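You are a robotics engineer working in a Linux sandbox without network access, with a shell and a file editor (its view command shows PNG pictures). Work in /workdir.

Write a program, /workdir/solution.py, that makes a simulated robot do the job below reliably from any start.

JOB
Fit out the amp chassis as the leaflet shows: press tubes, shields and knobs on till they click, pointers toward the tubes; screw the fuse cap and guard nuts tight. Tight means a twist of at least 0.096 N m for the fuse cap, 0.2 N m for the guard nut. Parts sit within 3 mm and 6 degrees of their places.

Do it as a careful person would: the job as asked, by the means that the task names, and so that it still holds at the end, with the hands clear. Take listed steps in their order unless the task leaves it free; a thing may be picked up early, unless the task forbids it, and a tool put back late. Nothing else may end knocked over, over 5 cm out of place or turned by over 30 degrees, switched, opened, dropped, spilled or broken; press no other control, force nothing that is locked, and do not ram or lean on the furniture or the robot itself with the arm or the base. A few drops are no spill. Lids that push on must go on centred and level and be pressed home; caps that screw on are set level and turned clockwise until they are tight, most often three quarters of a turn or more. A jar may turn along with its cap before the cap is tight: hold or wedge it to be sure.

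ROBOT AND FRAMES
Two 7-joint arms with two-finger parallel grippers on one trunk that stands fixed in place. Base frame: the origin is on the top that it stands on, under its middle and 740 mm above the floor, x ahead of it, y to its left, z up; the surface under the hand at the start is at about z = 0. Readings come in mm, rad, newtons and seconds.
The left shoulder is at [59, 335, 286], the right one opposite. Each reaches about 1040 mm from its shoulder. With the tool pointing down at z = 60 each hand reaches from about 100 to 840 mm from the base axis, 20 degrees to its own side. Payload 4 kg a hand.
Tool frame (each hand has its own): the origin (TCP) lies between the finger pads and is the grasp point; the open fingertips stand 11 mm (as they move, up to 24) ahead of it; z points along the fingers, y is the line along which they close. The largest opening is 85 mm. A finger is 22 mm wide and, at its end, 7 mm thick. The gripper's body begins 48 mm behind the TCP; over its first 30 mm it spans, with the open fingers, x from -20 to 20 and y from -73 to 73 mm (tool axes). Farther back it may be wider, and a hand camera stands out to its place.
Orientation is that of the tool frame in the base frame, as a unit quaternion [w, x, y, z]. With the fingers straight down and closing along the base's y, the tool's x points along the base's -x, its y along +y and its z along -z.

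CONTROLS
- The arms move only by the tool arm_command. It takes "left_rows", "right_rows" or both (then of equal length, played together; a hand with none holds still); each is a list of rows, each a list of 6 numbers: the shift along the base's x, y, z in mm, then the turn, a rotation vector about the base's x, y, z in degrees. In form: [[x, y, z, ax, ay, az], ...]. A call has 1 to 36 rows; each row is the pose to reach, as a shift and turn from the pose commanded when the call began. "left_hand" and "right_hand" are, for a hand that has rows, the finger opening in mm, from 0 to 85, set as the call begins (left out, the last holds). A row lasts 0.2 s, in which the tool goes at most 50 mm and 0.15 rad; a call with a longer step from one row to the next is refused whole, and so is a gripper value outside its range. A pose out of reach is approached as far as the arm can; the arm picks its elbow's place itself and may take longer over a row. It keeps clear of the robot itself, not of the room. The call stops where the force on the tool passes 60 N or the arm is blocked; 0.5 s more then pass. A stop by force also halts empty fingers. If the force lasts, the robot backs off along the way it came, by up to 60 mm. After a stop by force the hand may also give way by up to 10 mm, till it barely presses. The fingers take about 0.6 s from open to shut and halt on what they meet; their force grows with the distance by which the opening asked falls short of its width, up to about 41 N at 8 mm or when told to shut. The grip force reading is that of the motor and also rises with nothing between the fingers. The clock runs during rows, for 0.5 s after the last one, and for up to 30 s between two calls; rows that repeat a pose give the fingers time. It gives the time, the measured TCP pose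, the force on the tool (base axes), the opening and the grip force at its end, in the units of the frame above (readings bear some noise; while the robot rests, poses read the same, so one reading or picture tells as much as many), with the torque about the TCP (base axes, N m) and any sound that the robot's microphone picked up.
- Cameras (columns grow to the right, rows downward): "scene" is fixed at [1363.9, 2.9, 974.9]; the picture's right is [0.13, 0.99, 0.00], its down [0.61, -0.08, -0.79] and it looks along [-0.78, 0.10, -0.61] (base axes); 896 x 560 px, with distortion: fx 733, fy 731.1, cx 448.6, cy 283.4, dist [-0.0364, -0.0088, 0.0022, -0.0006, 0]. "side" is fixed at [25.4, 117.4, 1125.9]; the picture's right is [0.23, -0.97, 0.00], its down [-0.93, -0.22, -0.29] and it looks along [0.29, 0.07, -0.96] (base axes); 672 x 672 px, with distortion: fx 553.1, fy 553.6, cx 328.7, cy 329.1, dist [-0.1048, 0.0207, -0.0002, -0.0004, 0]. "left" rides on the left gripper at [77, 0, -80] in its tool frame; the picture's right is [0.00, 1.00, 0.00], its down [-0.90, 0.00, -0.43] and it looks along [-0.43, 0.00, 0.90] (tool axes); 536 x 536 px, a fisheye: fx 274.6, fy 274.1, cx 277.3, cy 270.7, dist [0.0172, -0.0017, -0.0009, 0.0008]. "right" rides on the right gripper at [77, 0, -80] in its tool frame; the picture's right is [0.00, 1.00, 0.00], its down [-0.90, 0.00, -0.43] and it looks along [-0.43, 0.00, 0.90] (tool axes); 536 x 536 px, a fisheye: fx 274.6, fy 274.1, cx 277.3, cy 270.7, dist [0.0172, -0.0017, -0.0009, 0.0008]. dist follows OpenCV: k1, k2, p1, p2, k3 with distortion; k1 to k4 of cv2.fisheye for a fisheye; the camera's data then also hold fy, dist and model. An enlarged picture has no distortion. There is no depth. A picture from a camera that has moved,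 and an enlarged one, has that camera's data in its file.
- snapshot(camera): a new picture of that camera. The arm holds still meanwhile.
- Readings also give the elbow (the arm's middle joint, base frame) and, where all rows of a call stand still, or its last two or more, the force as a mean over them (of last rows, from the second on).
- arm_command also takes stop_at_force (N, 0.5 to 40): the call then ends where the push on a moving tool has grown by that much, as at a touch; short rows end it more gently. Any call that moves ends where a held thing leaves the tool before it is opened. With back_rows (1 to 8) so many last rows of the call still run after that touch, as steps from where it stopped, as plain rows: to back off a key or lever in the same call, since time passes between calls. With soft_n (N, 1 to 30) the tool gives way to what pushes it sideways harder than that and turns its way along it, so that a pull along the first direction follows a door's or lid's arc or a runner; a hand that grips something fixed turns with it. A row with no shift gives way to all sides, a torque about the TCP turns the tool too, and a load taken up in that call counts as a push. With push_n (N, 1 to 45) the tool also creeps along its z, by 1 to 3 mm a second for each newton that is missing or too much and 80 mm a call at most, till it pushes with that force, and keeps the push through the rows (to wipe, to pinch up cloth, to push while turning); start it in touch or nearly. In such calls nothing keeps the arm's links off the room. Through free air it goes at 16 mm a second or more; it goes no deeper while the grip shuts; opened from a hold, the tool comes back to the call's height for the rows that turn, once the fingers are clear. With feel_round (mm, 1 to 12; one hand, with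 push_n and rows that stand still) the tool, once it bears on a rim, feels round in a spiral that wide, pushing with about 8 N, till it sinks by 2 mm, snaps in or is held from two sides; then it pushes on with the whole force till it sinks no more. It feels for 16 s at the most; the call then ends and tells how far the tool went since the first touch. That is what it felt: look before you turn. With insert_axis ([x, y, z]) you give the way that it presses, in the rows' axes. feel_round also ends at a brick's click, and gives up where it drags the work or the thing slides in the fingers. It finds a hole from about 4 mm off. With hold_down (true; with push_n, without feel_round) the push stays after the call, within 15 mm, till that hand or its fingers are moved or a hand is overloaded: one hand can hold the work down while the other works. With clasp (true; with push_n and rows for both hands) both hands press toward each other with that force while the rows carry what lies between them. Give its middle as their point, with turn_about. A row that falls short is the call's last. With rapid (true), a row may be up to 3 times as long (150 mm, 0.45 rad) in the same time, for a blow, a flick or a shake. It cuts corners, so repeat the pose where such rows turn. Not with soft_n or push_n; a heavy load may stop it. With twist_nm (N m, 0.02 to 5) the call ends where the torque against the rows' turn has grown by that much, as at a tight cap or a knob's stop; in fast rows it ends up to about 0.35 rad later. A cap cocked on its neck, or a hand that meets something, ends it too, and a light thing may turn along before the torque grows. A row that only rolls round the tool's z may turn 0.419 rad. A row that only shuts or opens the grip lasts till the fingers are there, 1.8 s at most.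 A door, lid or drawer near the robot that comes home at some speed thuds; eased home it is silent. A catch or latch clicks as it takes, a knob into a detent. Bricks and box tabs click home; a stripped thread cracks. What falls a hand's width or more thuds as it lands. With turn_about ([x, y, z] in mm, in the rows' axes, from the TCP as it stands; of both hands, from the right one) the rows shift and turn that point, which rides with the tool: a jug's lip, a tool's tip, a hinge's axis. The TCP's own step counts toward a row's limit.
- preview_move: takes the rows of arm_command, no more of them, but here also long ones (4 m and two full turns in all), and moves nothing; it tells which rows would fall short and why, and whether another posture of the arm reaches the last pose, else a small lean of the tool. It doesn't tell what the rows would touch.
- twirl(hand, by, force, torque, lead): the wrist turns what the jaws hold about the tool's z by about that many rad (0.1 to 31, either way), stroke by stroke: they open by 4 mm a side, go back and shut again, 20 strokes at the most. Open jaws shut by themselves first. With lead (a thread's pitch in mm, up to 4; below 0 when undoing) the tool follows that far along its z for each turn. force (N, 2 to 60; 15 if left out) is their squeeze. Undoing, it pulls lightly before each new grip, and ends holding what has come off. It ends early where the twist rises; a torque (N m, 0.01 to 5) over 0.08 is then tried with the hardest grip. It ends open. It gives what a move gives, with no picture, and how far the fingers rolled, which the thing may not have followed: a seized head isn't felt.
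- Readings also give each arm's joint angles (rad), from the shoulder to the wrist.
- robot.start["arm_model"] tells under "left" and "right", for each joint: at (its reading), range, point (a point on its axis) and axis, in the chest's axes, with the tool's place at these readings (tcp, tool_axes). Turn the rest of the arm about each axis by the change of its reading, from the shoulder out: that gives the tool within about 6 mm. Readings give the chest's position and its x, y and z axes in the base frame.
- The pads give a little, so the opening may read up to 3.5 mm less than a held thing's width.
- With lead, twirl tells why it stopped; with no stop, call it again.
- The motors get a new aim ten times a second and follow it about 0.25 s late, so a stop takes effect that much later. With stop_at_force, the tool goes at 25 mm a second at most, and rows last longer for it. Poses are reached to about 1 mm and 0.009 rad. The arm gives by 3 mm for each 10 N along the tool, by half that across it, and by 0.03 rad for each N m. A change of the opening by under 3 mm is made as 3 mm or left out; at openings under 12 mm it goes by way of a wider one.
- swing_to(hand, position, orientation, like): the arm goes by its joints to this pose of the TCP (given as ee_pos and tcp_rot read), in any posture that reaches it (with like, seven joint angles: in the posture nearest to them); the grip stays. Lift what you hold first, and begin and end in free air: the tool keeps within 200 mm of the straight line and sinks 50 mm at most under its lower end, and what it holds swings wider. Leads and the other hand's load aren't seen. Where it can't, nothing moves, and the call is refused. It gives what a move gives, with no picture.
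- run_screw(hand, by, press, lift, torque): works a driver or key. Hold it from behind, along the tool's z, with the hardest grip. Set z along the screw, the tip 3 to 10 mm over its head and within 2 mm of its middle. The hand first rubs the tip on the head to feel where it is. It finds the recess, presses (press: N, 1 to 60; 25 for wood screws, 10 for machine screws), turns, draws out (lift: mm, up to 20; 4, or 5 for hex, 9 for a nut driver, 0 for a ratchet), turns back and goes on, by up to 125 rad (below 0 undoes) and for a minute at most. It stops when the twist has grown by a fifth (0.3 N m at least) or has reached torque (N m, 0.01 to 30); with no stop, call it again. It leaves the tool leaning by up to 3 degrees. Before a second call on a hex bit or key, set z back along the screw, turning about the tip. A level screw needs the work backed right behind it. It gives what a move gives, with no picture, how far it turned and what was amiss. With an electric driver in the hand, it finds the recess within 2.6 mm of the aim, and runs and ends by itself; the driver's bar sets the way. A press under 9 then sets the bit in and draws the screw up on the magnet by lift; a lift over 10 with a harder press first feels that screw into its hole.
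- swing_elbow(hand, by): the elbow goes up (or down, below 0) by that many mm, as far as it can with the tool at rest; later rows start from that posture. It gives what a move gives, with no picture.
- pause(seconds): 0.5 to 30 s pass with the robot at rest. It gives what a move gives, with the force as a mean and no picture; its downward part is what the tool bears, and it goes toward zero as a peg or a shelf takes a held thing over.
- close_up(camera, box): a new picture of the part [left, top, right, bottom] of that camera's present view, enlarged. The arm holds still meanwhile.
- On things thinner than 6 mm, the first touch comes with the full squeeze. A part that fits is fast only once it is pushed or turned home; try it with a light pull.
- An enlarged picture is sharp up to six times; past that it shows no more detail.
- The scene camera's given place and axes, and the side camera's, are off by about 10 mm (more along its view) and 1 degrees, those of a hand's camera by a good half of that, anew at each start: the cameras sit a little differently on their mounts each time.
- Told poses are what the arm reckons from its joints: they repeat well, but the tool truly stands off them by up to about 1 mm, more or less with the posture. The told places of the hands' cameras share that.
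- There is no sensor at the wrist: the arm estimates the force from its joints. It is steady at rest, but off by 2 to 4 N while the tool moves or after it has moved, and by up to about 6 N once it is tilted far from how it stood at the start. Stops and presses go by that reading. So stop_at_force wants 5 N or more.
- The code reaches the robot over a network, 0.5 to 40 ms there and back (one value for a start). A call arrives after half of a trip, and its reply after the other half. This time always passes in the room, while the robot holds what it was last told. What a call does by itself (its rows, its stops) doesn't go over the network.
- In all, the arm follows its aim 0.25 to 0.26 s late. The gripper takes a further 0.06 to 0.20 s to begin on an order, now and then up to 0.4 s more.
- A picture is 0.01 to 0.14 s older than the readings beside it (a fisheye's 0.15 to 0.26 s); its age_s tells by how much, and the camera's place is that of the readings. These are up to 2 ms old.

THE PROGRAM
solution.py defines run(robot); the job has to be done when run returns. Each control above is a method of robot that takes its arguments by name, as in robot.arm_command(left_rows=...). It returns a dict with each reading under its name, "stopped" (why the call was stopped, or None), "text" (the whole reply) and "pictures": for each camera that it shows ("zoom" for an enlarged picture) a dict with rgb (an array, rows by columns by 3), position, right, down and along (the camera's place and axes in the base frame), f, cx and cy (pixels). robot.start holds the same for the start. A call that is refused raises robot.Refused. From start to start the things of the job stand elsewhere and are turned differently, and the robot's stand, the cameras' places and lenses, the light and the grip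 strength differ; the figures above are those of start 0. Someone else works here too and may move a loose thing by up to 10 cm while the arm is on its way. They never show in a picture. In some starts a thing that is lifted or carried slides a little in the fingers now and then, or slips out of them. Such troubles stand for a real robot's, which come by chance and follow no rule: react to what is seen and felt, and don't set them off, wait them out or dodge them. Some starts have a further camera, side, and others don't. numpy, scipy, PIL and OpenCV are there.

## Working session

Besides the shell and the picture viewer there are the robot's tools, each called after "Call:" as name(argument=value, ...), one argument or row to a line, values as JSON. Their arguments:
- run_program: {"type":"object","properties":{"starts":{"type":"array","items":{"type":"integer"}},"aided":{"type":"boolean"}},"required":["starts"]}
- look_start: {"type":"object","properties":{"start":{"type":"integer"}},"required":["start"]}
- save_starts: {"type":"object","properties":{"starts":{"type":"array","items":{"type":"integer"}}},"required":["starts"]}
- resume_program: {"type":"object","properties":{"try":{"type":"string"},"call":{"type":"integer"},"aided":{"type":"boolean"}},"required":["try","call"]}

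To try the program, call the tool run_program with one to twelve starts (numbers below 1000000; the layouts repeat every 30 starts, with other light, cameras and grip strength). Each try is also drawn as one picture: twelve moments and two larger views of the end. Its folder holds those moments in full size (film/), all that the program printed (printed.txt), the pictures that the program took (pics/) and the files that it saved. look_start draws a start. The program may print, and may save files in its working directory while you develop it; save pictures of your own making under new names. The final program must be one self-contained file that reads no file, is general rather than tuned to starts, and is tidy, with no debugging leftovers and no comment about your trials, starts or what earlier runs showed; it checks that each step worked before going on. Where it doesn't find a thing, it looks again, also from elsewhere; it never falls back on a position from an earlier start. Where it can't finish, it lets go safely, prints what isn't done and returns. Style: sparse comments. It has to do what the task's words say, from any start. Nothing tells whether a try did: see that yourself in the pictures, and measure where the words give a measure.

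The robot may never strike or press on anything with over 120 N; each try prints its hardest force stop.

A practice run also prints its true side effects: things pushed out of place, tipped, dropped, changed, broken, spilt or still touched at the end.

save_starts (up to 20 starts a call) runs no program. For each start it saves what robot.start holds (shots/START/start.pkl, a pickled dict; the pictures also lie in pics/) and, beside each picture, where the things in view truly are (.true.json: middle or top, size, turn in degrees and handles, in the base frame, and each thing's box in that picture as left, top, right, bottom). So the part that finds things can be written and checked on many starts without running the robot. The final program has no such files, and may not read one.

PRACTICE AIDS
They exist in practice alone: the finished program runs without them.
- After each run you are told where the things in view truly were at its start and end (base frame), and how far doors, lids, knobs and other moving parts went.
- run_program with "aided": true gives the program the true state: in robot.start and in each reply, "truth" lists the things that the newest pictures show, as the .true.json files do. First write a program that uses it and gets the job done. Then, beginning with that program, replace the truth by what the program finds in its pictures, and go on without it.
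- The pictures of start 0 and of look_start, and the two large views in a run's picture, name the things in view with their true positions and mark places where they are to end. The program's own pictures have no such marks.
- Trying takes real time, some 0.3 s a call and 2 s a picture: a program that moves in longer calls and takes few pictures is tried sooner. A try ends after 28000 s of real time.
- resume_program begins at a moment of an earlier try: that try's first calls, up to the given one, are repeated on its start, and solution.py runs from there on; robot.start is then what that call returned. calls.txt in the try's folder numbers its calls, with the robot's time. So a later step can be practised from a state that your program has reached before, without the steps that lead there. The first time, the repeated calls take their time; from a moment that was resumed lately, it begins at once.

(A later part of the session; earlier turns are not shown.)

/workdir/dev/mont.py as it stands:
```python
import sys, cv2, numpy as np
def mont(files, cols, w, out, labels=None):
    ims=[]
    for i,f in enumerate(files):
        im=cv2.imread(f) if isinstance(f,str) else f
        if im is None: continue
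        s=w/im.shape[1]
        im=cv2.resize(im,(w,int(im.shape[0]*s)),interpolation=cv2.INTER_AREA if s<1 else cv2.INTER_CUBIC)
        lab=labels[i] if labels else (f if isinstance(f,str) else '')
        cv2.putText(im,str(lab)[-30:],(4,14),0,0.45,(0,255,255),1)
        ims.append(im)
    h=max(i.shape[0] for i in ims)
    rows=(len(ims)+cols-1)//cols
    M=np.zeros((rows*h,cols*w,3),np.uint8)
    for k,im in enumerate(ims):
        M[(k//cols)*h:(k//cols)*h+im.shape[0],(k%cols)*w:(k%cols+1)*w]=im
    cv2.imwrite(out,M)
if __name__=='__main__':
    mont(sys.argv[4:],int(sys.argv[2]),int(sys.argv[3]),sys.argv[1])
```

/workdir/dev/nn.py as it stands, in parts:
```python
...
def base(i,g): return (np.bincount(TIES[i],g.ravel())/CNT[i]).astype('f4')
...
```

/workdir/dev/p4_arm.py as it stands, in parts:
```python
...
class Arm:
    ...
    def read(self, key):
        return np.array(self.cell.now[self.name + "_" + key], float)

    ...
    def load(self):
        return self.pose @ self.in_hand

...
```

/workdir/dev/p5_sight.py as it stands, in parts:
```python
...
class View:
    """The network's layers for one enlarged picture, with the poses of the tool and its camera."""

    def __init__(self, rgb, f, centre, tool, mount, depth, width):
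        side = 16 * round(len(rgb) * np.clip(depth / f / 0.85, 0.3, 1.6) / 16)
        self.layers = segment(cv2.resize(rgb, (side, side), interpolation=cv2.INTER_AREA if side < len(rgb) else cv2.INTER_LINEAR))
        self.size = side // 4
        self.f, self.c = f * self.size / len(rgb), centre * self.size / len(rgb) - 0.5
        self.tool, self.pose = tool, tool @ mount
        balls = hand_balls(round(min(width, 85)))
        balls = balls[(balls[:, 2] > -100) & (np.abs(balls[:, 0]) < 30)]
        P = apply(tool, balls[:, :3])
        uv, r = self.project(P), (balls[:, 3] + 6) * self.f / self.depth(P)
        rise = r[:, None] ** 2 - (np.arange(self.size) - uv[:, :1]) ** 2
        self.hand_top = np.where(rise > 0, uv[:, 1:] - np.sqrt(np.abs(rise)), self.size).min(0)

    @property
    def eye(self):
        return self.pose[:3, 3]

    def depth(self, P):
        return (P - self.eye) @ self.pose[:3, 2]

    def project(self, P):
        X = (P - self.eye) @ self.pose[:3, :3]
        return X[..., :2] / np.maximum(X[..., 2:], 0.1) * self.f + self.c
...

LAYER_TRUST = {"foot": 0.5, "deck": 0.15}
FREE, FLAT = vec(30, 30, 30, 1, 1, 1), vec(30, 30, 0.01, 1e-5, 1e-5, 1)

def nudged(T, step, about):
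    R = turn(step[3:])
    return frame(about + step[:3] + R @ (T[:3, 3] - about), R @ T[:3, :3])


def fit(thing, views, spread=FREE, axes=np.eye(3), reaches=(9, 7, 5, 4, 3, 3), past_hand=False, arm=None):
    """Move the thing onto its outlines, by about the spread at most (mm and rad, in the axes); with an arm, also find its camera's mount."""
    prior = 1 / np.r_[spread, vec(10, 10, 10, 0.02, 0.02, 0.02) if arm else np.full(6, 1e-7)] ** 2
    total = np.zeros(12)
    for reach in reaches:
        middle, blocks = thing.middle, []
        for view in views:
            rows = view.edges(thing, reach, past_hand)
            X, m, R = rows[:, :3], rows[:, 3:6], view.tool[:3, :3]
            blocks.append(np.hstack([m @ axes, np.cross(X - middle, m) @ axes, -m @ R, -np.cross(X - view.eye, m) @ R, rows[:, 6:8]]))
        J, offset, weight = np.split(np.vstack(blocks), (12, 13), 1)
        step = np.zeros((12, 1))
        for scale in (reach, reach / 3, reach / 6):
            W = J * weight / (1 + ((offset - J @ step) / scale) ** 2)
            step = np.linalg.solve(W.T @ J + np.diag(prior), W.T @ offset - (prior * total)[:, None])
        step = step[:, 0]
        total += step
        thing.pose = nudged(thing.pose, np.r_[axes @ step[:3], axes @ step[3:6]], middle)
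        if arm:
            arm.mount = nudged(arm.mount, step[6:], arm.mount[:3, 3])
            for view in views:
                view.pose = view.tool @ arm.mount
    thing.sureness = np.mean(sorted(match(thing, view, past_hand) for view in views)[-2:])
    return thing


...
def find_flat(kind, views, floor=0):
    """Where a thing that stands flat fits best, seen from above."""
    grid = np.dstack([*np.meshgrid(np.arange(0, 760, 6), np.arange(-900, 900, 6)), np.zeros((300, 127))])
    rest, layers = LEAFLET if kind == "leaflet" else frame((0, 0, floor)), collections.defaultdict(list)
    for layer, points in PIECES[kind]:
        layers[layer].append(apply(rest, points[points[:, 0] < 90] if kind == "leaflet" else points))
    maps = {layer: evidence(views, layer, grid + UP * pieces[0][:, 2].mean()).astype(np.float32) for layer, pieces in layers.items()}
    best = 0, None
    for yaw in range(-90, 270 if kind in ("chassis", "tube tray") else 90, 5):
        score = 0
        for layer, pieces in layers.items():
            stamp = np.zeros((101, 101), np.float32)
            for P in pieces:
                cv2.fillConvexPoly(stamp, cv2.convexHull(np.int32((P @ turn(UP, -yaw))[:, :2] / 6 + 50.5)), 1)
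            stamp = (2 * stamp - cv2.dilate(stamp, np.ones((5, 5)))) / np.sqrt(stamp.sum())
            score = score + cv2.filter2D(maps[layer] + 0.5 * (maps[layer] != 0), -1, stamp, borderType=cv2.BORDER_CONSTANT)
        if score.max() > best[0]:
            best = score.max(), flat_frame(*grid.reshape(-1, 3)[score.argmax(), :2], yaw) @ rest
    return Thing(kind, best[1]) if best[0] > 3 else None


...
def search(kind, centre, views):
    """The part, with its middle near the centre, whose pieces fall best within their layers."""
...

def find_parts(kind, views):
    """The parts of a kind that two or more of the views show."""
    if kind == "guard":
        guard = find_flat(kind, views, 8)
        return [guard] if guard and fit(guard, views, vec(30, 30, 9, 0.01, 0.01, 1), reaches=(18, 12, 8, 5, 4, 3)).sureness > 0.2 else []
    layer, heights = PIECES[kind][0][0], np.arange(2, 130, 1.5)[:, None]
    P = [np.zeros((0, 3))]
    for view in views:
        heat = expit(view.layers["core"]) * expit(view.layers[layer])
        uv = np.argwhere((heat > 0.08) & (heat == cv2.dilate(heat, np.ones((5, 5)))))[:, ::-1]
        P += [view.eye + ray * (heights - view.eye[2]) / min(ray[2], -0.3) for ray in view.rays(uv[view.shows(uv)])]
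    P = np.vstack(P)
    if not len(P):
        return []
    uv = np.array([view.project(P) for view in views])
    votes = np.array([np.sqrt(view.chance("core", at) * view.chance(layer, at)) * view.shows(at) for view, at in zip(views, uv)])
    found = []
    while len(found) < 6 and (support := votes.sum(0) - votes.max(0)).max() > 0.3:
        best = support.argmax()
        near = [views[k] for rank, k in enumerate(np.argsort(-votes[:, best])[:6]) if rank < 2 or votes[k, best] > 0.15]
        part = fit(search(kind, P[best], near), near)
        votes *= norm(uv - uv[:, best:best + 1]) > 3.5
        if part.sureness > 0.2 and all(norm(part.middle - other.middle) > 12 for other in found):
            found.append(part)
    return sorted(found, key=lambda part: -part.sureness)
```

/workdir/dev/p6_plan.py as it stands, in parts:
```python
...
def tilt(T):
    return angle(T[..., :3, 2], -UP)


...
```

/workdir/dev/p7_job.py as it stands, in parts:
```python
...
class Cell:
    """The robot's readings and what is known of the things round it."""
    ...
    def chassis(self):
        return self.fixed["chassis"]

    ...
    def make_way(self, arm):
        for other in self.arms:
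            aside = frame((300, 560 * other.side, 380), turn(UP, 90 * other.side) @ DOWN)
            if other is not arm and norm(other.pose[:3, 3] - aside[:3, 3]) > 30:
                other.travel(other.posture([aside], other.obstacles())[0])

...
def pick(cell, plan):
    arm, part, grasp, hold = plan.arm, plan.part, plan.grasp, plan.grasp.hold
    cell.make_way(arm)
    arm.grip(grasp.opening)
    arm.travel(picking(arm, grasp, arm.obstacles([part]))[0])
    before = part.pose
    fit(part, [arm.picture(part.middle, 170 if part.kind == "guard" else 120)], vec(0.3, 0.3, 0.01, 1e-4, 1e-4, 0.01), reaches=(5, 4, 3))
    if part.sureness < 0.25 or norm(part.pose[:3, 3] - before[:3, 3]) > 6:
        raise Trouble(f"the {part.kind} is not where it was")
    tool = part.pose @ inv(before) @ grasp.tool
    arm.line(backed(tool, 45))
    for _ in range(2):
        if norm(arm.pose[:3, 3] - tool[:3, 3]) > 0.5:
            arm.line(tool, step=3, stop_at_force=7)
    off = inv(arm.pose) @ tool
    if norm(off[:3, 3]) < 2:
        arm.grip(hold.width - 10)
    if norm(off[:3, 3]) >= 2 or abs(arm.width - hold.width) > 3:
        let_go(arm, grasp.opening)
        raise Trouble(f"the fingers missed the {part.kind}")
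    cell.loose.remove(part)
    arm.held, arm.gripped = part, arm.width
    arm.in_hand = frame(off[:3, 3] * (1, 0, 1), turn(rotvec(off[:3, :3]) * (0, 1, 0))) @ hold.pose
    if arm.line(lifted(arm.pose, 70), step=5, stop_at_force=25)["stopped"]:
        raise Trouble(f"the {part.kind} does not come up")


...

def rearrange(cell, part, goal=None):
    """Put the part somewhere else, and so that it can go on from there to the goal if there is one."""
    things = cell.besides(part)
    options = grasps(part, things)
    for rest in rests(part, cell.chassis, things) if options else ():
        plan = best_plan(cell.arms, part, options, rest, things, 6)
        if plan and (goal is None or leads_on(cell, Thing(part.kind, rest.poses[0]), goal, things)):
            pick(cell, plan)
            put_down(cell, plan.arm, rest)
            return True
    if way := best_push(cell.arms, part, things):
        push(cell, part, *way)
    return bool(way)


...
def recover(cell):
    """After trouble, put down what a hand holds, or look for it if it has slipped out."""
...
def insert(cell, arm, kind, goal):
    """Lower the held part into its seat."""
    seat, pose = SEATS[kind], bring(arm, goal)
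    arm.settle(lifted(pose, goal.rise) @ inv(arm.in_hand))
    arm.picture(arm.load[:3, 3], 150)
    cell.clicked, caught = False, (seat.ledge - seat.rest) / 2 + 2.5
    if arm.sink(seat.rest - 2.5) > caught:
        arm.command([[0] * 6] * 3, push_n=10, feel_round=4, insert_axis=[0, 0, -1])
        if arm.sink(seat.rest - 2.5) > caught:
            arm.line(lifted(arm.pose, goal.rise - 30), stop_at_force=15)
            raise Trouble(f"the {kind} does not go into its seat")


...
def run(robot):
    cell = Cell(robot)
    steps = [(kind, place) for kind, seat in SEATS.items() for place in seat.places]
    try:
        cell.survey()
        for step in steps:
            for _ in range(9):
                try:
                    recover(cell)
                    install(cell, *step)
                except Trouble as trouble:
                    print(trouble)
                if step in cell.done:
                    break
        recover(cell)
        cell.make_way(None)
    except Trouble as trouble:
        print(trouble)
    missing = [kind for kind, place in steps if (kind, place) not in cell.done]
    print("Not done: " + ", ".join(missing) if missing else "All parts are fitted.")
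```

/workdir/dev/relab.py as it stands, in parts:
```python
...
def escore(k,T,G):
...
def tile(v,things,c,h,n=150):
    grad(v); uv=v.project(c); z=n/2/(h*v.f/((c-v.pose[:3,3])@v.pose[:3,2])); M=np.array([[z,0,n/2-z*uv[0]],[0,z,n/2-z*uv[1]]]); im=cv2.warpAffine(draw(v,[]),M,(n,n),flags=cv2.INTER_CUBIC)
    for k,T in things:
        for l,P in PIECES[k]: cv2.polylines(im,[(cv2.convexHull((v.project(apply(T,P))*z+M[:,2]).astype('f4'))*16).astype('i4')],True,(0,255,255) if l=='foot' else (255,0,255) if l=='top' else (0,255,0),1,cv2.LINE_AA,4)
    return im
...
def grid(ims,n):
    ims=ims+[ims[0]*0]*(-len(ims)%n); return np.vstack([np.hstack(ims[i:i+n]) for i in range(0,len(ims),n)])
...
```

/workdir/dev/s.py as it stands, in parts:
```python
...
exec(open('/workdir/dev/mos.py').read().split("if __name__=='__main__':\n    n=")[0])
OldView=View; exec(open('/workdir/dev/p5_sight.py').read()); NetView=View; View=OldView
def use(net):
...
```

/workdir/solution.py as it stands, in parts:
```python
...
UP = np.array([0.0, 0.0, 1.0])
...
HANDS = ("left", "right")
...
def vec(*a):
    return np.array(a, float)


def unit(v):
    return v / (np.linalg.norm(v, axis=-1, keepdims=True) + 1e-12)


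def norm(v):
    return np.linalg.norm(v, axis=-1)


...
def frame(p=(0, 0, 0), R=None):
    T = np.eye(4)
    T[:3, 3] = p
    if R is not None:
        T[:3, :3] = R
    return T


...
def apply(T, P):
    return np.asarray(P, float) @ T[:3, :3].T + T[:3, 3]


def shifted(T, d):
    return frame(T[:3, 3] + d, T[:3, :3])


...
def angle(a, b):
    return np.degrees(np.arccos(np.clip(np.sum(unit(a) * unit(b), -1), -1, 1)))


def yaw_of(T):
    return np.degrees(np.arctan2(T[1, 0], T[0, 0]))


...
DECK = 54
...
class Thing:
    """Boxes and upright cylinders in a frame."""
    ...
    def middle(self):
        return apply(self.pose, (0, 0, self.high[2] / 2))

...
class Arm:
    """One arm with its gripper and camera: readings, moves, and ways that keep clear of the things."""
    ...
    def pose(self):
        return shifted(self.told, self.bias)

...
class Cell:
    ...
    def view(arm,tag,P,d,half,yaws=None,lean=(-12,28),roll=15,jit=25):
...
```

View /workdir/view/a.png

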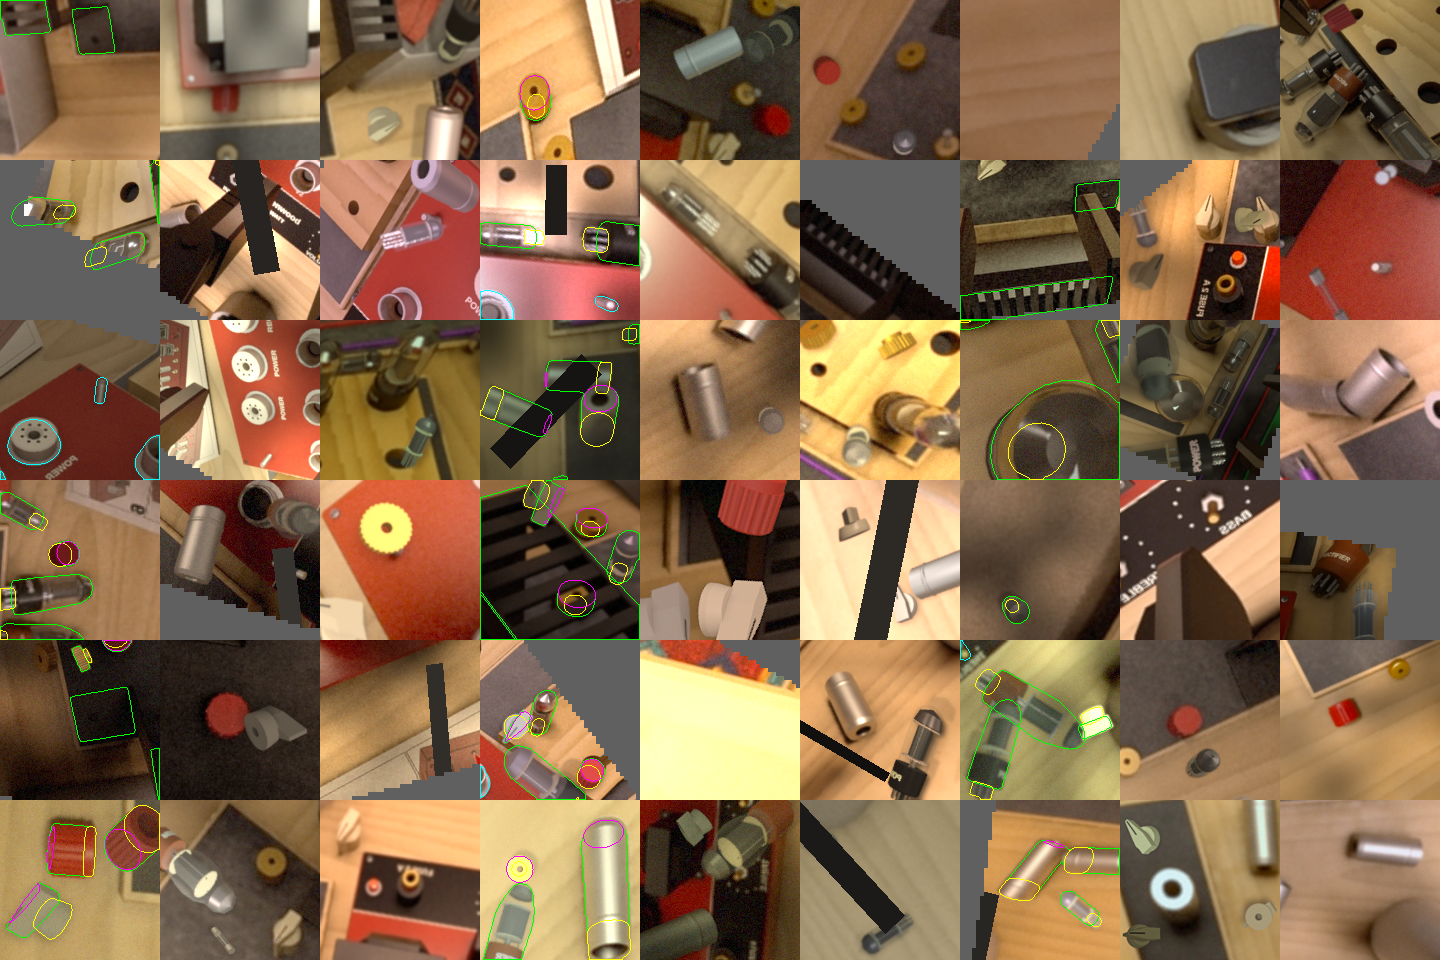

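```bash
cd /workdir
nohup python3 dev/train.py net2.pkl 18000 .003 net1b.pkl 2 0 data_a.pkl > train.log 2>&1 &
sleep 1; cat dev/fake.py dev/e11.py; cat runs/013_*start124/calls.txt | head -8; ls runs/013_*start124; python3 - <<'E'
import pickle
S=pickle.load(open('/workdir/runs/013_start124/shots.pkl','rb')); print(S[5].keys()); print(S[5]['truth'])
E
```

```text
# kinematic stand-in robot for dry runs
import pickle,json,sys,time
class Fake:
    class Refused(Exception): pass
    def __init__(s,n):
        from truth import truth
        s.start=pickle.load(open(f'/workdir/shots/{n}/start.pkl','rb')); s.start['truth']=truth(n); s.now={k:v for k,v in s.start.items() if k!='pictures'}
        s.kin={h:Kinematics(s.start['arm_model'][h],vec(*s.start['chest position'])) for h in HANDS}; s.n=0
    def setq(s,h,q):
        P,_,R=s.kin[h].forward(q); *x,w=Rotation.from_matrix(R).as_quat()
        s.now.update({h+'_joint angles':q,h+'_ee_pos':P[7],h+'_tcp_rot':[w,*x]})
    def T(s,h):
        w,*x=s.now[h+'_tcp_rot']; return frame(s.now[h+'_ee_pos'],Rotation.from_quat([*x,w]).as_matrix())
    def reply(s,dt): s.now['t']+=dt; s.n+=1; return dict(s.now,stopped=None,text='')
    def swing_to(s,hand,position,orientation,like):
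        d=np.abs(np.array(like)-s.now[hand+'_joint angles']).max(); s.setq(hand,np.array(like)); return s.reply(d/.35+.7)
    def arm_command(s,**k):
        for h in HANDS:
            if h+'_hand' in k: s.now[h+'_width']=k[h+'_hand']
            if h+'_rows' in k:
                T=s.T(h); q=np.array(s.now[h+'_joint angles']); n=len(k[h+'_rows'])
                for r in k[h+'_rows']: q=s.kin[h].track(q,frame(T[:3,3]+r[:3],turn(np.radians(r[3:]))@T[:3,:3]))[0]
                s.setq(h,q)
        return s.reply(.5+.2*n)
    def close_up(s,camera,box):
        C=s.T(camera)@MOUNT
        return dict(s.reply(0),pictures={'zoom':dict(rgb=np.zeros((536,536,3),'u1'),position=C[:3,3],right=C[:3,0],down=C[:3,1],along=C[:3,2],f=440,cx=268,cy=268)})
import pickle,os,time
class Cell:
    def __init__(s,robot):
        s.robot=robot; s.now=dict(robot.start); s.things=[]; s.arms=[Arm(s,h) for h in HANDS]; s.f=open('log.txt','w')
    def log(s,*a): print(*a,file=s.f,flush=True)
    def call(s,name,**kw):
        h=kw.get('hand'); q0=s.now.get(f'{h}_joint angles')
        try: r=getattr(s.robot,name)(**kw)
        except s.robot.Refused as e: s.log('REFUSED',name,np.round(q0,2),np.round(kw.get('like',0),2),[a.q.round(2) for a in s.arms]); raise
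        if name=='swing_to' and np.abs(np.array(r[h+'_joint angles'])-kw['like']).max()>.5: s.log('OFF',h,np.round(q0,2),np.round(kw['like'],2),r[h+'_joint angles'],r['stopped'])
        pass; s.now.update({k:v for k,v in r.items() if k!='pictures'}); s.last=r; return r
def run(robot):
    c=Cell(robot); rng=np.random.default_rng(int(abs(robot.start['pictures']['left']['rgb'].sum()))); known=[]; shots=[]
    def note(T):
        for t in T:
            if not any(k['name']==t['name'] and norm(vec(*k['centre'])-t['centre'])<12 for k in known):
                known.append(t)
                if t['name']!='amp chassis' and t['name']!='tube guard':
                    c.things.append(Thing('x',frame((*t['centre'][:2],0)),[post(0,t['foot_top_z'][1],20 if t['tilt']<10 else max(t['size'])/2)]))
    note(robot.start['truth'])
    ch=[t for t in known if t['name']=='amp chassis'][0]; cx,cy=ch['centre'][:2]; CH=flat_frame(cx,cy,ch['yaw']+90)
    g=[t for t in known if t['name']=='tube guard']
    c.things+=[Thing('chassis',CH),Thing('table',frame((0,0,25))),Thing('trunk',np.eye(4)),
               Thing('leaflet',frame((cx+115,cy,0),turn((0,1,0),25)),[box(0,200,-270,290,-100,330)]),Thing('bin',frame((cx,cy,0)),[box(-200,350,-750,-350,0,135)])]
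    os.makedirs('im',exist_ok=True)
    def shoot(arm,tag,half):
        t0=time.time(); v=arm.picture(half); n=len(shots); cv2.imwrite(f'im/{n}.png',v.rgb[...,::-1])
        shots.append(dict(tag=tag,hand=arm.name,tool=v.tool,f=v.f,c=v.c,q=arm.q,w=arm.width,truth=c.last['truth'],t=c.now['t'],told=arm.told)); note(c.last['truth'])
        if 0:
            r=c.call('snapshot',camera=arm.name); shots[-1]['snap']=dict({k:v for k,v in r['pictures'][arm.name].items() if k!='rgb'},truth=r['truth']); note(r['truth'])
        pickle.dump(shots,open('shots.pkl','wb'))
    def view(arm,tag,P,d,half,yaws=None,lean=(-12,28),roll=15,jit=25):
        things=arm.obstacles(); best=[]
        for k in range(60):
            yaw=rng.uniform(-180,180) if yaws is None or k>30 else yaws+rng.uniform(-15,15)
            T=arm.eye_pose(P+np.r_[rng.uniform(-jit,jit,2),0],d+k*2.5,yaw,rng.uniform(*lean),rng.uniform(-roll,roll))
            B,r=arm.balls(85)
            if clearance(apply(T,B)[None],r,things)[0]<22: continue
            q,cost=arm.posture([T],things)
            if q is not None: best.append((cost,q))
            if len(best)>=3: break
        if not best: return c.log('no view',tag,P)
        try: arm.travel(min(best,key=lambda b:b[0])[1])
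        except Trouble as e: return c.log('trouble',tag,e)
        arm.grip(rng.choice([85,85,60,45,32]) if rng.random()<.3 else None,1); shoot(arm,tag,half-15)
    def park(arm):
        q,_=arm.posture([frame((300,560*arm.side,380),turn(UP,90*arm.side)@DOWN)],arm.obstacles())
        try: arm.travel(q)
        except Trouble as e: c.log('park',e,arm.q); arm.line(shifted(arm.pose,vec(-50,0,120))); arm.travel(q)
    for arm in c.arms: shoot(arm,'start',200)
    for arm,other in (c.arms,c.arms[::-1]):
        park(other); s=arm.side; c.log(arm.name,c.now['t'])
        for (X,Y),yaw,lean in (((0,90),90,0),((-40,0),135,22),((20,90),180,0),((-60,-90),-135,-12),((0,60),-90,20),((-30,0),-45,0),((20,100),0,10),((-20,50),45,-12)):
            view(arm,'chassis',apply(CH,(X,Y,60)),rng.uniform(230,290),150,yaw*s,(lean-4,lean+4),15,15)
        for (x,y),yaw in (((0,0),0),((150,150),0),((150,330),30),((0,480),60),((-160,470),120),((-170,250),150),((0,330),90)):
            view(arm,'survey',vec(max(cx+x,120),cy+s*y,10),rng.uniform(380,440),200,yaw*s,(0,22),10,20)
        done=[]
        while True:
            todo=[t for t in known if t['name']!='amp chassis' and (t['centre'][1]-cy)*s>0 and not any(t is d for d in done)]
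            if not todo: break
            t=min(todo,key=lambda t:norm(vec(*t['centre'])-arm.pose[:3,3])); done.append(t)
            y0=wrap(yaw_of(arm.pose)-180); sg=-np.sign(wrap(y0-0))
            for k in range(3): view(arm,t['name'],vec(*t['centre']),rng.uniform(170,270),int(rng.choice([130,150,170])),y0+sg*k*75)
    c.log('end',c.now['t'],len(shots))cat: 'runs/013_*start124/calls.txt': No such file or directory
ls: cannot access 'runs/013_*start124': No such file or directory
Traceback (most recent call last):
  File "<stdin>", line 2, in <module>
FileNotFoundError: [Errno 2] No such file or directory: '/workdir/runs/013_start124/shots.pkl'
```

```bash
cd /workdir && ls runs | tr '\n' ' '; d=$(ls -d runs/013_* | head -1); ls $d; head -5 $d/calls.txt; python3 - <<E
import pickle
S=pickle.load(open('/workdir/$d/shots.pkl','rb')); print(S[5].keys())
for t in S[5]['truth']: print(t)
E
ls runs/010*; cat runs/010*/printed.txt | cut -c1-400 | head -60
```

```text
003_start0 004_start0 005_start0 005_start30 005_start60 006_start0 007_start0 007_start25 008_start0 008_start30 008_start60 009_start0 009_start30 009_start60 010_start0 010_start30 010_start60 011_start100 011_start101 011_start90 011_start91 011_start92 011_start93 011_start94 011_start95 011_start96 011_start97 011_start98 011_start99 012_start102 012_start103 012_start104 012_start105 012_start106 012_start107 012_start108 012_start109 012_start110 012_start124 013_start111 013_start112 013_start113 013_start114 013_start115 013_start116 013_start117 013_start118 013_start119 013_start131 cal.pkl
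calls.txt
film.png
im
log.txt
pics
printed.txt
shots.pkl
solution.py
1 0.1 s close_up
2 0.1 s close_up
3 4.8 s swing_to
4 9.3 s swing_to
5 10.4 s arm_command
dict_keys(['tag', 'hand', 'tool', 'f', 'c', 'q', 'w', 'truth', 't', 'told'])
{'name': 'amp chassis', 'centre': [325.0, -30.0, 66.0], 'size': [420.0, 210.0, 132.0], 'yaw': -90.0, 'tilt': 0, 'foot_top_z': [0.0, 132.0]}
{'name': 'tube guard', 'centre': [365.0, -432.0, 66.0], 'size': [276.0, 46.0, 115.0], 'yaw': 0.0, 'tilt': 0, 'foot_top_z': [8.0, 123.0]}
{'name': 'fuse', 'centre': [395.0, -305.0, 24.0], 'size': [6.0, 6.0, 32.0], 'yaw': -90.0, 'tilt': 0, 'foot_top_z': [8.0, 40.0]}
{'name': 'rectifier tube', 'centre': [496.0, 315.0, 18.0], 'size': [38.0, 38.0, 103.0], 'yaw': -153.0, 'tilt': 87, 'foot_top_z': [-6.0, 42.0]}
{'name': 'power tube', 'centre': [392.0, 380.0, 57.0], 'size': [33.0, 33.0, 94.0], 'yaw': -90.0, 'tilt': 0, 'foot_top_z': [10.0, 104.0]}
{'name': 'power tube', 'centre': [486.0, 230.0, 16.0], 'size': [33.0, 33.0, 94.0], 'yaw': 91.0, 'tilt': 93, 'foot_top_z': [-7.0, 39.0]}
{'name': 'guard nut', 'centre': [506.0, -346.0, 15.0], 'size': [25.0, 25.0, 13.0], 'yaw': 15.0, 'tilt': 0, 'foot_top_z': [8.0, 21.0]}
{'name': 'guard nut', 'centre': [335.0, -267.0, 10.0], 'size': [25.0, 25.0, 13.0], 'yaw': -135.0, 'tilt': 40, 'foot_top_z': [-6.0, 26.0]}
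{'name': 'preamp tube', 'centre': [480.0, 385.0, 10.0], 'size': [21.0, 21.0, 59.0], 'yaw': 158.0, 'tilt': 89, 'foot_top_z': [-3.0, 23.0]}
{'name': 'preamp tube', 'centre': [288.0, 192.0, 10.0], 'size': [21.0, 21.0, 59.0], 'yaw': -93.0, 'tilt': 91, 'foot_top_z': [-3.0, 23.0]}
{'name': 'preamp tube', 'centre': [357.0, 428.0, 10.0], 'size': [21.0, 21.0, 59.0], 'yaw': 83.0, 'tilt': 91, 'foot_top_z': [-3.0, 23.0]}
{'name': 'tube shield', 'centre': [198.0, 366.0, 21.0], 'size': [32.0, 32.0, 62.0], 'yaw': 178.0, 'tilt': 81, 'foot_top_z': [0.0, 41.0]}
{'name': 'tube shield', 'centre': [255.0, 315.0, 39.0], 'size': [32.0, 32.0, 62.0], 'yaw': -90.0, 'tilt': 0, 'foot_top_z': [8.0, 71.0]}
{'name': 'tube shield', 'centre': [183.0, 237.0, 16.0], 'size': [32.0, 32.0, 62.0], 'yaw': -40.0, 'tilt': 90, 'foot_top_z': [0.0, 32.0]}
{'name': 'fuse cap', 'centre': [437.0, -252.0, 12.0], 'size': [24.0, 24.0, 23.0], 'yaw': 3.0, 'tilt': 90, 'foot_top_z': [-1.0, 25.0]}
{'name': 'pointer knob', 'centre': [246.0, -339.0, 19.0], 'size': [23.0, 32.0, 21.0], 'yaw': 109.0, 'tilt': 0, 'foot_top_z': [8.0, 29.0]}
runs/010_start0:
calls.txt
film
film.png
log.txt
pics
pics.pkl
printed.txt
solution.py

runs/010_start30:
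calls.txt
film
film.png
log.txt
pics
pics.pkl
printed.txt
solution.py

runs/010_start60:
calls.txt
film
film.png
log.txt
pics
pics.pkl
printed.txt
solution.py
```

```bash
cd /workdir && python3 - <<'E'
exec(open('/workdir/dev/d.py').read())
SC=pickle.load(open('dev/scenes.pkl','rb'))
for k in PARTS:
    print(k,sorted(collections.Counter((int(t['tilt']),int(t['c'][2])) for L in SC.values() for t in L if t['kind']==k and not t.get('est')).items()))
E
cat runs/010_start0/log.txt | cut -c1-330 | head -50; cat train.log
```

```text
power tube [((0, 57), 21), ((25, 51), 2), ((58, 35), 1), ((85, 19), 1), ((86, 19), 1), ((90, 24), 1), ((90, 26), 1), ((93, 16), 19), ((93, 23), 1), ((93, 24), 1), ((94, 16), 6), ((94, 24), 1), ((94, 27), 1), ((95, 26), 1), ((102, 20), 1), ((103, 22), 1)]
rectifier [((0, 62), 15), ((68, 30), 1), ((87, 18), 1), ((87, 27), 1), ((88, 18), 2), ((89, 17), 4), ((90, 17), 3), ((96, 20), 1), ((97, 20), 1), ((98, 20), 1)]
guard [((0, 66), 27), ((2, 63), 3)]
guard nut [((0, 7), 8), ((0, 15), 38), ((13, 8), 1), ((14, 8), 2), ((15, 8), 1), ((34, 9), 1), ((36, 10), 1), ((38, 10), 1), ((40, 10), 1), ((41, 10), 2), ((44, 10), 1), ((50, 11), 1), ((53, 12), 1), ((90, 12), 1)]
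preamp tube [((0, 47), 22), ((73, 16), 1), ((83, 18), 1), ((89, 10), 17), ((90, 10), 17), ((91, 10), 28), ((91, 18), 1), ((107, 15), 1), ((113, 16), 1), ((114, 17), 1)]
shield [((0, 39), 8), ((81, 21), 2), ((82, 20), 1), ((83, 20), 1), ((90, 16), 43), ((90, 24), 34), ((101, 21), 1), ((104, 23), 1)]
fuse [((0, 24), 30)]
fuse cap [((0, 12), 1), ((0, 20), 20), ((26, 16), 1), ((89, 12), 2), ((90, 12), 6)]
knob [((0, 11), 12), ((0, 19), 16), ((23, 13), 1), ((24, 13), 1), ((90, 13), 1)]
swing None [ 0.5 -0.4  0.3] [ 0.05  0.    0.05 -0.    0.    0.   -0.  ] dq 1.04 dt 3.9 real 3.7
===== guard
grip [ 334.  -336.2  129.8] -1 F [0.5, 0.5, -0.1] Mz 0.0 w 46.4 12 
above [383.1 131.8 201.6] -90 F [0.6, 1.2, -2.1] Mz -0.05 w 46.4 19 
touch [383.  132.1 176. ] -90 F [0.6, 0.6, -1.1] Mz 0.02 w 46.4 23 ["stopped in row 16 (right hand): the force on the tool changed by as much as was asked; the commanded pose now lies on the row's line, as far along as "]
truth tube guard [([383.0, 131.0, 112.0], 90.0, 0)]
===== nut
grip [ 493.7 -210.4   31.7] -90 F [-0.1, 0.3, 5.0] Mz -0.06 w 24.8 32 
above [383.1 254.1 101.6] -90 F [0.9, 0.6, -0.8] Mz -0.02 w 24.8 38 
touch [383.9 254.2  86.6] -90 F [2.2, 1.1, 0.9] Mz -0.03 w 24.8 41 ["stopped in row 9 (right hand): the force on the tool changed by as much as was asked; the commanded pose now lies on the row's line, as far along as t"]
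up [382.9 254.2  92.6] -90 F [0.9, 1.2, -0.6] Mz -0.09 w 35.2 43 
twirl [384.  253.6  93.4] -123 F [0.6, 0.6, 0.3] Mz -0.02 w 36.7 57 ['fingers rolled: 0.803', 'strokes: 2']
t: 57.2
left_ee_pos: [447.3, 561.1, 338.8]
left_tcp_rot: [0.001, 0.001, 1.0, 0.0]
left_force: [0.1, 0.1, -0.4]
left_mean force: [-0.04, 0.0, -0.43]
left_ft_torque: [0.02, 0.03, -0.02]
left_width: 85.2
left_gripper_force: 0.0
left_joint angles: [-0.117, 0.365, 0.639, 1.363, -0.216, 1.482, -2.398]
left_elbow: [212.0, 354.0, 678.0]
right_ee_pos: [383.3, 253.4, 93.9]
right_tcp_rot: [0.007, 0.878, 0.479, -0.002]
right_force: [0.6, 0.6, 0.3]
right_mean force: [0.27, 0.1, 0.34]
right_ft_torque: [-0.11, 0.1, -0.02]
right_width: 36.7
right_gripper_force: 0.0
right_joint angles: [1.292, 1.115, 0.698, 0.
truth guard nut [([383.0, 254.0, 69.0], 52.0, 0)]
twirl [383.7 253.9  93.5] -116 F [0.3, 0.0, -0.3] Mz -0.12 w 37.6 65 ['fingers rolled: 0.803', 'strokes: 1']
t: 64.7
left_ee_pos: [447.3, 561.0, 338.8]
left_tcp_rot: [0.0, 0.001, 1.0, 0.0]
left_force: [0.0, 0.1, -0.4]
left_mean force: [-0.05, 0.03, -0.45]
left_ft_torque: [0.01, 0.01, -0.02]
left_width: 85.2
left_gripper_force: 0.1
left_joint angles: [-0.117, 0.365, 0.639, 1.363, -0.216, 1.482, -2.4]
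left_elbow: [212.0, 354.0, 678.0]
right_ee_pos: [383.0, 253.7, 94.0]
right_tcp_rot: [0.001, 0.848, 0.531, 0.001]
right_force: [0.3, 0.0, -0.3]
right_mean force: [0.39, 0.06, -0.24]
right_ft_torque: [-0.02, 0.05, -0.12]
right_width: 37.6
right_gripper_force: 0.1
right_joint angles: [1.08, 1.054, 0.049, 0.8
```

```bash
cd /workdir && python3 - <<'E'
p='dev/p5_sight.py'; s=open(p).read()
s=s.replace('''    def __init__(self, rgb, f, centre, tool, mount, depth, width):
        side = 16 * round(len(rgb) * np.clip(depth / f / 0.85, 0.3, 1.6) / 16)
''','''    def __init__(self, rgb, f, centre, tool, mount, depth, width, grain=0.85):
        side = 16 * round(len(rgb) * np.clip(depth / f / grain, 0.2, 1.6) / 16)
        self.finer = functools.cache(lambda: View(rgb, f, centre, tool, mount, depth, width, 0.47)) if depth / f < 0.7 else None
''')
s=s.replace('''    @property
    def eye(self):''','''    def suited(self, kind):
        return self.finer() if kind in SMALL and self.finer else self

    @property
    def eye(self):''')
s=s.replace('''LAYER_TRUST = {"foot": 0.5, "deck": 0.15}
''','''LAYER_TRUST = {"foot": 0.5, "top": 0.7, "deck": 0.15}
SMALL = ("guard nut", "fuse cap", "fuse", "knob")
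''')
s=s.replace('''    for layer, points in PIECES[kind]:
        P = rng.permutation(points)[:30]''','''    for layer, points in PIECES[kind][:2]:
        P = rng.permutation(points)[:30]''')
s=s.replace('''    layer, heights = PIECES[kind][0][0], np.arange(2, 130, 1.5)[:, None]
''','''    layer, heights, views = PIECES[kind][0][0], np.arange(2, 170, 1.5)[:, None], [view.suited(kind) for view in views]
''')
s=s.replace("part = fit(search(kind, P[best], near), near)\n","part = at_rest(fit(search(kind, P[best], near), near), near)\n")
s=s.replace('''def find_parts(kind, views):''','''# How a part rests: its lean, and the height of its middle over what it rests on.
RESTS = {"power tube": [(0, 49), (93.4, 16.2)], "rectifier": [(0, 53.8), (89.5, 17.2)], "preamp tube": [(0, 39), (90, 10.4)],
         "shield": [(0, 31.2), (90, 15.9)], "guard nut": [(0, 6.6), (90, 12.3)], "fuse cap": [(0, 11.6), (90, 12.1)],
         "fuse": [(0, 16), (90, 3.1)], "knob": [(0, 10.6)]}


def at_rest(part, views):
    """The part put down exactly on the table, the felt or the deck, if the views agree with that."""
    lean = angle(part.axis, UP)
    for (rest, height), floor in itertools.product(RESTS[part.kind], (0, 8, DECK)):
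        if abs(lean - rest) < (10 if part.kind in SMALL else 5) and abs(floor + height - part.middle[2]) < 3:
            step = np.r_[0, 0, floor + height - part.middle[2], unit(np.cross(UP, part.axis)) * np.radians(rest - lean)]
            exact = fit(Thing(part.kind, nudged(part.pose, step, part.middle)), views, FLAT, reaches=(4, 3, 3))
            if exact.sureness > 0.85 * part.sureness:
                return exact
    return part


def find_parts(kind, views):''')
s=s.replace("vec(30, 30, 9, 0.01, 0.01, 1)","vec(30, 30, 9, 0.02, 0.02, 1)")
open(p,'w').write(s)

p='dev/p7_job.py'; s=open(p).read()
s=s.replace('''    fit(part, [arm.picture(part.middle, 170 if part.kind == "guard" else 120)], vec(0.3, 0.3, 0.01, 1e-4, 1e-4, 0.01), reaches=(5, 4, 3))
''','''    view = arm.picture(part.middle, {"guard": 180, **dict.fromkeys(SMALL, 80)}.get(part.kind, 130))
    fit(part, [view.suited(part.kind)], vec(0.3, 0.3, 0.01, 1e-4, 1e-4, 0.005), reaches=(5, 4, 3))
''')
s=s.replace('''                if step in cell.done:
                    break
        recover(cell)
        cell.make_way(None)
    except Trouble as trouble:
        print(trouble)
''','''                if step in cell.done:
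                    break
            else:
                break
        recover(cell)
        cell.make_way(None)
    except Trouble as trouble:
        print(trouble)
''')
open(p,'w').write(s)
E
cat > dev/build.py <<'E'
# build.py net q [dev|final] [extra patch files]
import sys,pickle,lzma,base64,io,textwrap; sys.path.insert(0,'/workdir/dev')
from nn import *
def quant(w,q):
    step=np.float32(w.std()/q*(.25 if w.size<3000 else 1)); step=max(step,np.float32(abs(w).max()/127)); return np.clip(np.round(w/step),-127,127),step
net,q,mode=sys.argv[1],float(sys.argv[2]),sys.argv[3]; P=pickle.load(open(net,'rb')); b=io.BytesIO()
for i in range(0,len(P),2):
    k,step=quant(P[i],q); b.write(np.r_[step,P[i+1]].astype('<f4').tobytes()); b.write(np.round(base(i,k)).astype('i1').tobytes())
blob=base64.b85encode(lzma.compress(b.getvalue(),filters=[dict(id=lzma.FILTER_LZMA2,preset=9,lc=0,lp=0,pb=0)])).decode()
src='"""Fit out the amp chassis: tubes, guard and nuts, shields, fuse and cap, knobs."""\n\n'+''.join(open(f'/workdir/dev/{p}.py').read() for p in('p1_core','p2_cam','p3_world','p5_sight','p4_arm','p6_plan','p7_job'))
src+='\n\n# The network\'s weights, packed.\nWEIGHTS = """\n'+'\n'.join(blob[i:i+128] for i in range(0,len(blob),128))+'\n"""\n'
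if mode!='final':
    for f in ['patch.py']+sys.argv[4:]: src+='\n'+open('/workdir/dev/'+f).read()
open('/workdir/solution.py','w').write(src); print(len(blob),len(src))
E
cat > dev/patch.py <<'E'
import os,pickle,time,builtins,traceback,sys
np.set_printoptions(precision=1,suppress=True,linewidth=200)
_NAME={'power tube':'power tube','rectifier tube':'rectifier','preamp tube':'preamp tube','tube shield':'shield','guard nut':'guard nut','fuse cap':'fuse cap','fuse':'fuse','pointer knob':'knob','tube guard':'guard'}
class D: cell=None; shots=[]; n=0; truth=[]; f=None; extra=True; cpu=0; last=None
def log(*a):
    if D.f is None: D.f=open('log.txt','w'); os.makedirs('im',exist_ok=True)
    builtins.print(f"{D.n} {D.cell.now['t']:.0f}" if D.cell else '',*a,file=D.f,flush=True)
def print(*a):
    log('!!',*a)
    if str(a[0]).startswith(('Not','All')): builtins.print(*a,D.cell.now['t'])
def versus(kind,T):
    c=apply(T,(3*(kind=='knob'),0,Thing(kind,T).high[2]/2)); L=[t for t in D.truth if _NAME.get(t['name'])==kind]; own=f'{c} t{angle(T[:3,2],UP):.1f}'
    if not L: return own
    t=min(L,key=lambda t:norm(c-t['centre'])); d=c-t['centre']
    if kind=='knob' and norm(d)>20: return own
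    return own+f" err{d} dt{angle(T[:3,2],UP)-t['tilt']:.1f}"+(f" dyaw{(yaw_of(T)-t['yaw'])%180-90:.1f}" if kind in('knob','guard') else '')
_call=Cell.call
def call(s,name,**k):
    D.cell=s; cpu=time.process_time()-D.cpu
    try: r=_call(s,name,**k)
    except Trouble: log('REFUSED',name,k); raise
    D.n+=1; D.truth=r.get('truth',D.truth); D.last=r; h=k.get('hand') or ('left' if 'left_rows' in k else 'right' if 'right_rows' in k else None)
    if h:
        arm=s.arms[HANDS.index(h)]; who=[f.name for f in traceback.extract_stack()[-8:-1] if f.name not in('call','command','line','swing','follow','travel','w')][-2:]
        note=[l[:150] for l in r['text'].split('\n') if l.startswith(('heard','stopped','fingers','felt','feel','note','since'))]
        log('  ',name[:5],h[0],*who,arm.pose[:3,3],'F',arm.read('force'),f"Mz{arm.read('ft_torque')[2]:.2f} w{arm.width}",*note,'| '+versus(arm.held.kind,arm.load) if arm.held else '',f'cpu{cpu:.0f}' if cpu>3 else '')
        if k.get('feel_round') or name=='twirl': log('TEXT',[l for l in r['text'].split('\n') if not l.startswith(('left_','right_','t:','chest'))])
    D.cpu=time.process_time()
    return r
Cell.call=call
def keep(z,**k):
    c=D.cell; cv2.imwrite(f'im/{len(D.shots)}.jpg',z['rgb'][...,::-1],[cv2.IMWRITE_JPEG_QUALITY,96,cv2.IMWRITE_JPEG_SAMPLING_FACTOR,cv2.IMWRITE_JPEG_SAMPLING_FACTOR_444])
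    D.shots.append(dict(k,f=z['f'],c=vec(z['cx'],z['cy'])-.5,call=D.n,t=c.now['t'],truth=D.truth,loose=[(p.kind,p.pose,getattr(p,'sureness',0)) for p in c.loose],done=list(c.done),held=[(a.held.kind,a.load,a.name) for a in c.arms if a.held],arms=[(a.pose,a.width,a.q) for a in c.arms]))
    if len(D.shots)%10==0: dump()
def dump():
    c=D.cell; pickle.dump(dict(shots=D.shots,fixed={k:t.pose for k,t in c.fixed.items()},mount={a.name:a.mount for a in c.arms},shift={a.name:a.shift for a in c.arms}),open('shots.pkl','wb'))
_picture=Arm.picture
def picture(s,target,half=135):
    v=_picture(s,target,half); tag=[f.name for f in traceback.extract_stack()[-6:-1] if f.name not in('look','w','picture')][-1]
    keep(D.last['pictures']['zoom'],hand=s.name,tool=shifted(v.tool,-s.shift),w=s.width,tag=tag,target=np.array(target)); log('   pic',len(D.shots)-1,tag)
    if D.extra and tag in('insert','install'): scene(target,tag)
    return v
Arm.picture=picture
def scene(target,tag,half=70):
    S=D.cell.robot.start['pictures']['scene']; R=np.column_stack([S['right'],S['down'],S['along']]); X=(target+20*UP-S['position'])@R; u,v=(X[:2]/X[2]*S['f']+(S['cx'],S['cy'])).astype(int).tolist()
    z=D.cell.call('close_up',camera='scene',box=[u-half,v-half,u+half,v+half])['pictures']['zoom']
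    keep(z,hand='scene',tool=frame(z['position'],Rotation.from_matrix(np.column_stack([z['right'],z['down'],z['along']])).as_matrix()),w=85,tag=tag,target=np.array(target))
def wrapped(owner,name,before=None,after=None):
    f=owner[name] if isinstance(owner,dict) else getattr(owner,name)
    def w(*a,**k):
        if before: before(*a,**k)
        r=f(*a,**k)
        if after: after(r,*a,**k)
        return r
    owner.__setitem__(name,w) if isinstance(owner,dict) else setattr(owner,name,w)
G=globals()
wrapped(G,'install',lambda c,k,p:log('== install',k,p))
wrapped(G,'rearrange',lambda c,p,g=None:log('== rearrange',p.kind),lambda r,*a:log('== rearranged',r))
wrapped(G,'push',lambda c,p,arm,q,a,b:log('== push',p.kind,a[:3,3],b[:3,3]))
wrapped(G,'pick',lambda c,p:log(f'== pick {p.arm.name} slant{p.grasp.hold.slant} w{p.grasp.hold.width} open{p.grasp.opening} tilt{tilt(p.grasp.tool):.0f} cost{p.cost:.1f} hold',p.grasp.hold.pose[:3,3]))
wrapped(Cell,'closer',None,lambda r,c,p:log('== closer',p.kind,p.middle,'->',r and f'{versus(r.kind,r.pose)} s{r.sureness:.2f}'))
wrapped(Cell,'survey',None,lambda r,c:log('== survey',c.chassis.pose[:2,3],yaw_of(c.chassis.pose),[a.shift for a in c.arms],*[f'\n     {p.kind} {versus(p.kind,p.pose)} s{p.sureness:.2f}' for p in c.loose]))
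_run=run
def run(robot):
    try: _run(robot)
    except Exception: log(traceback.format_exc()); builtins.print(traceback.format_exc()[-600:])
    finally:
        if D.cell: dump()
        for t in D.truth: log('END',t['name'],t['centre'],t['tilt'],t['yaw'])
E
cat train.log
```

```text
499 112 590.5 46.6 100.6 33.6 41.5 29.7 66.6 19.7 20.3 17.3 55.3 8.6 14.7 12.5 23.0 28.7 21.7 2.2 4.4 43.5
```

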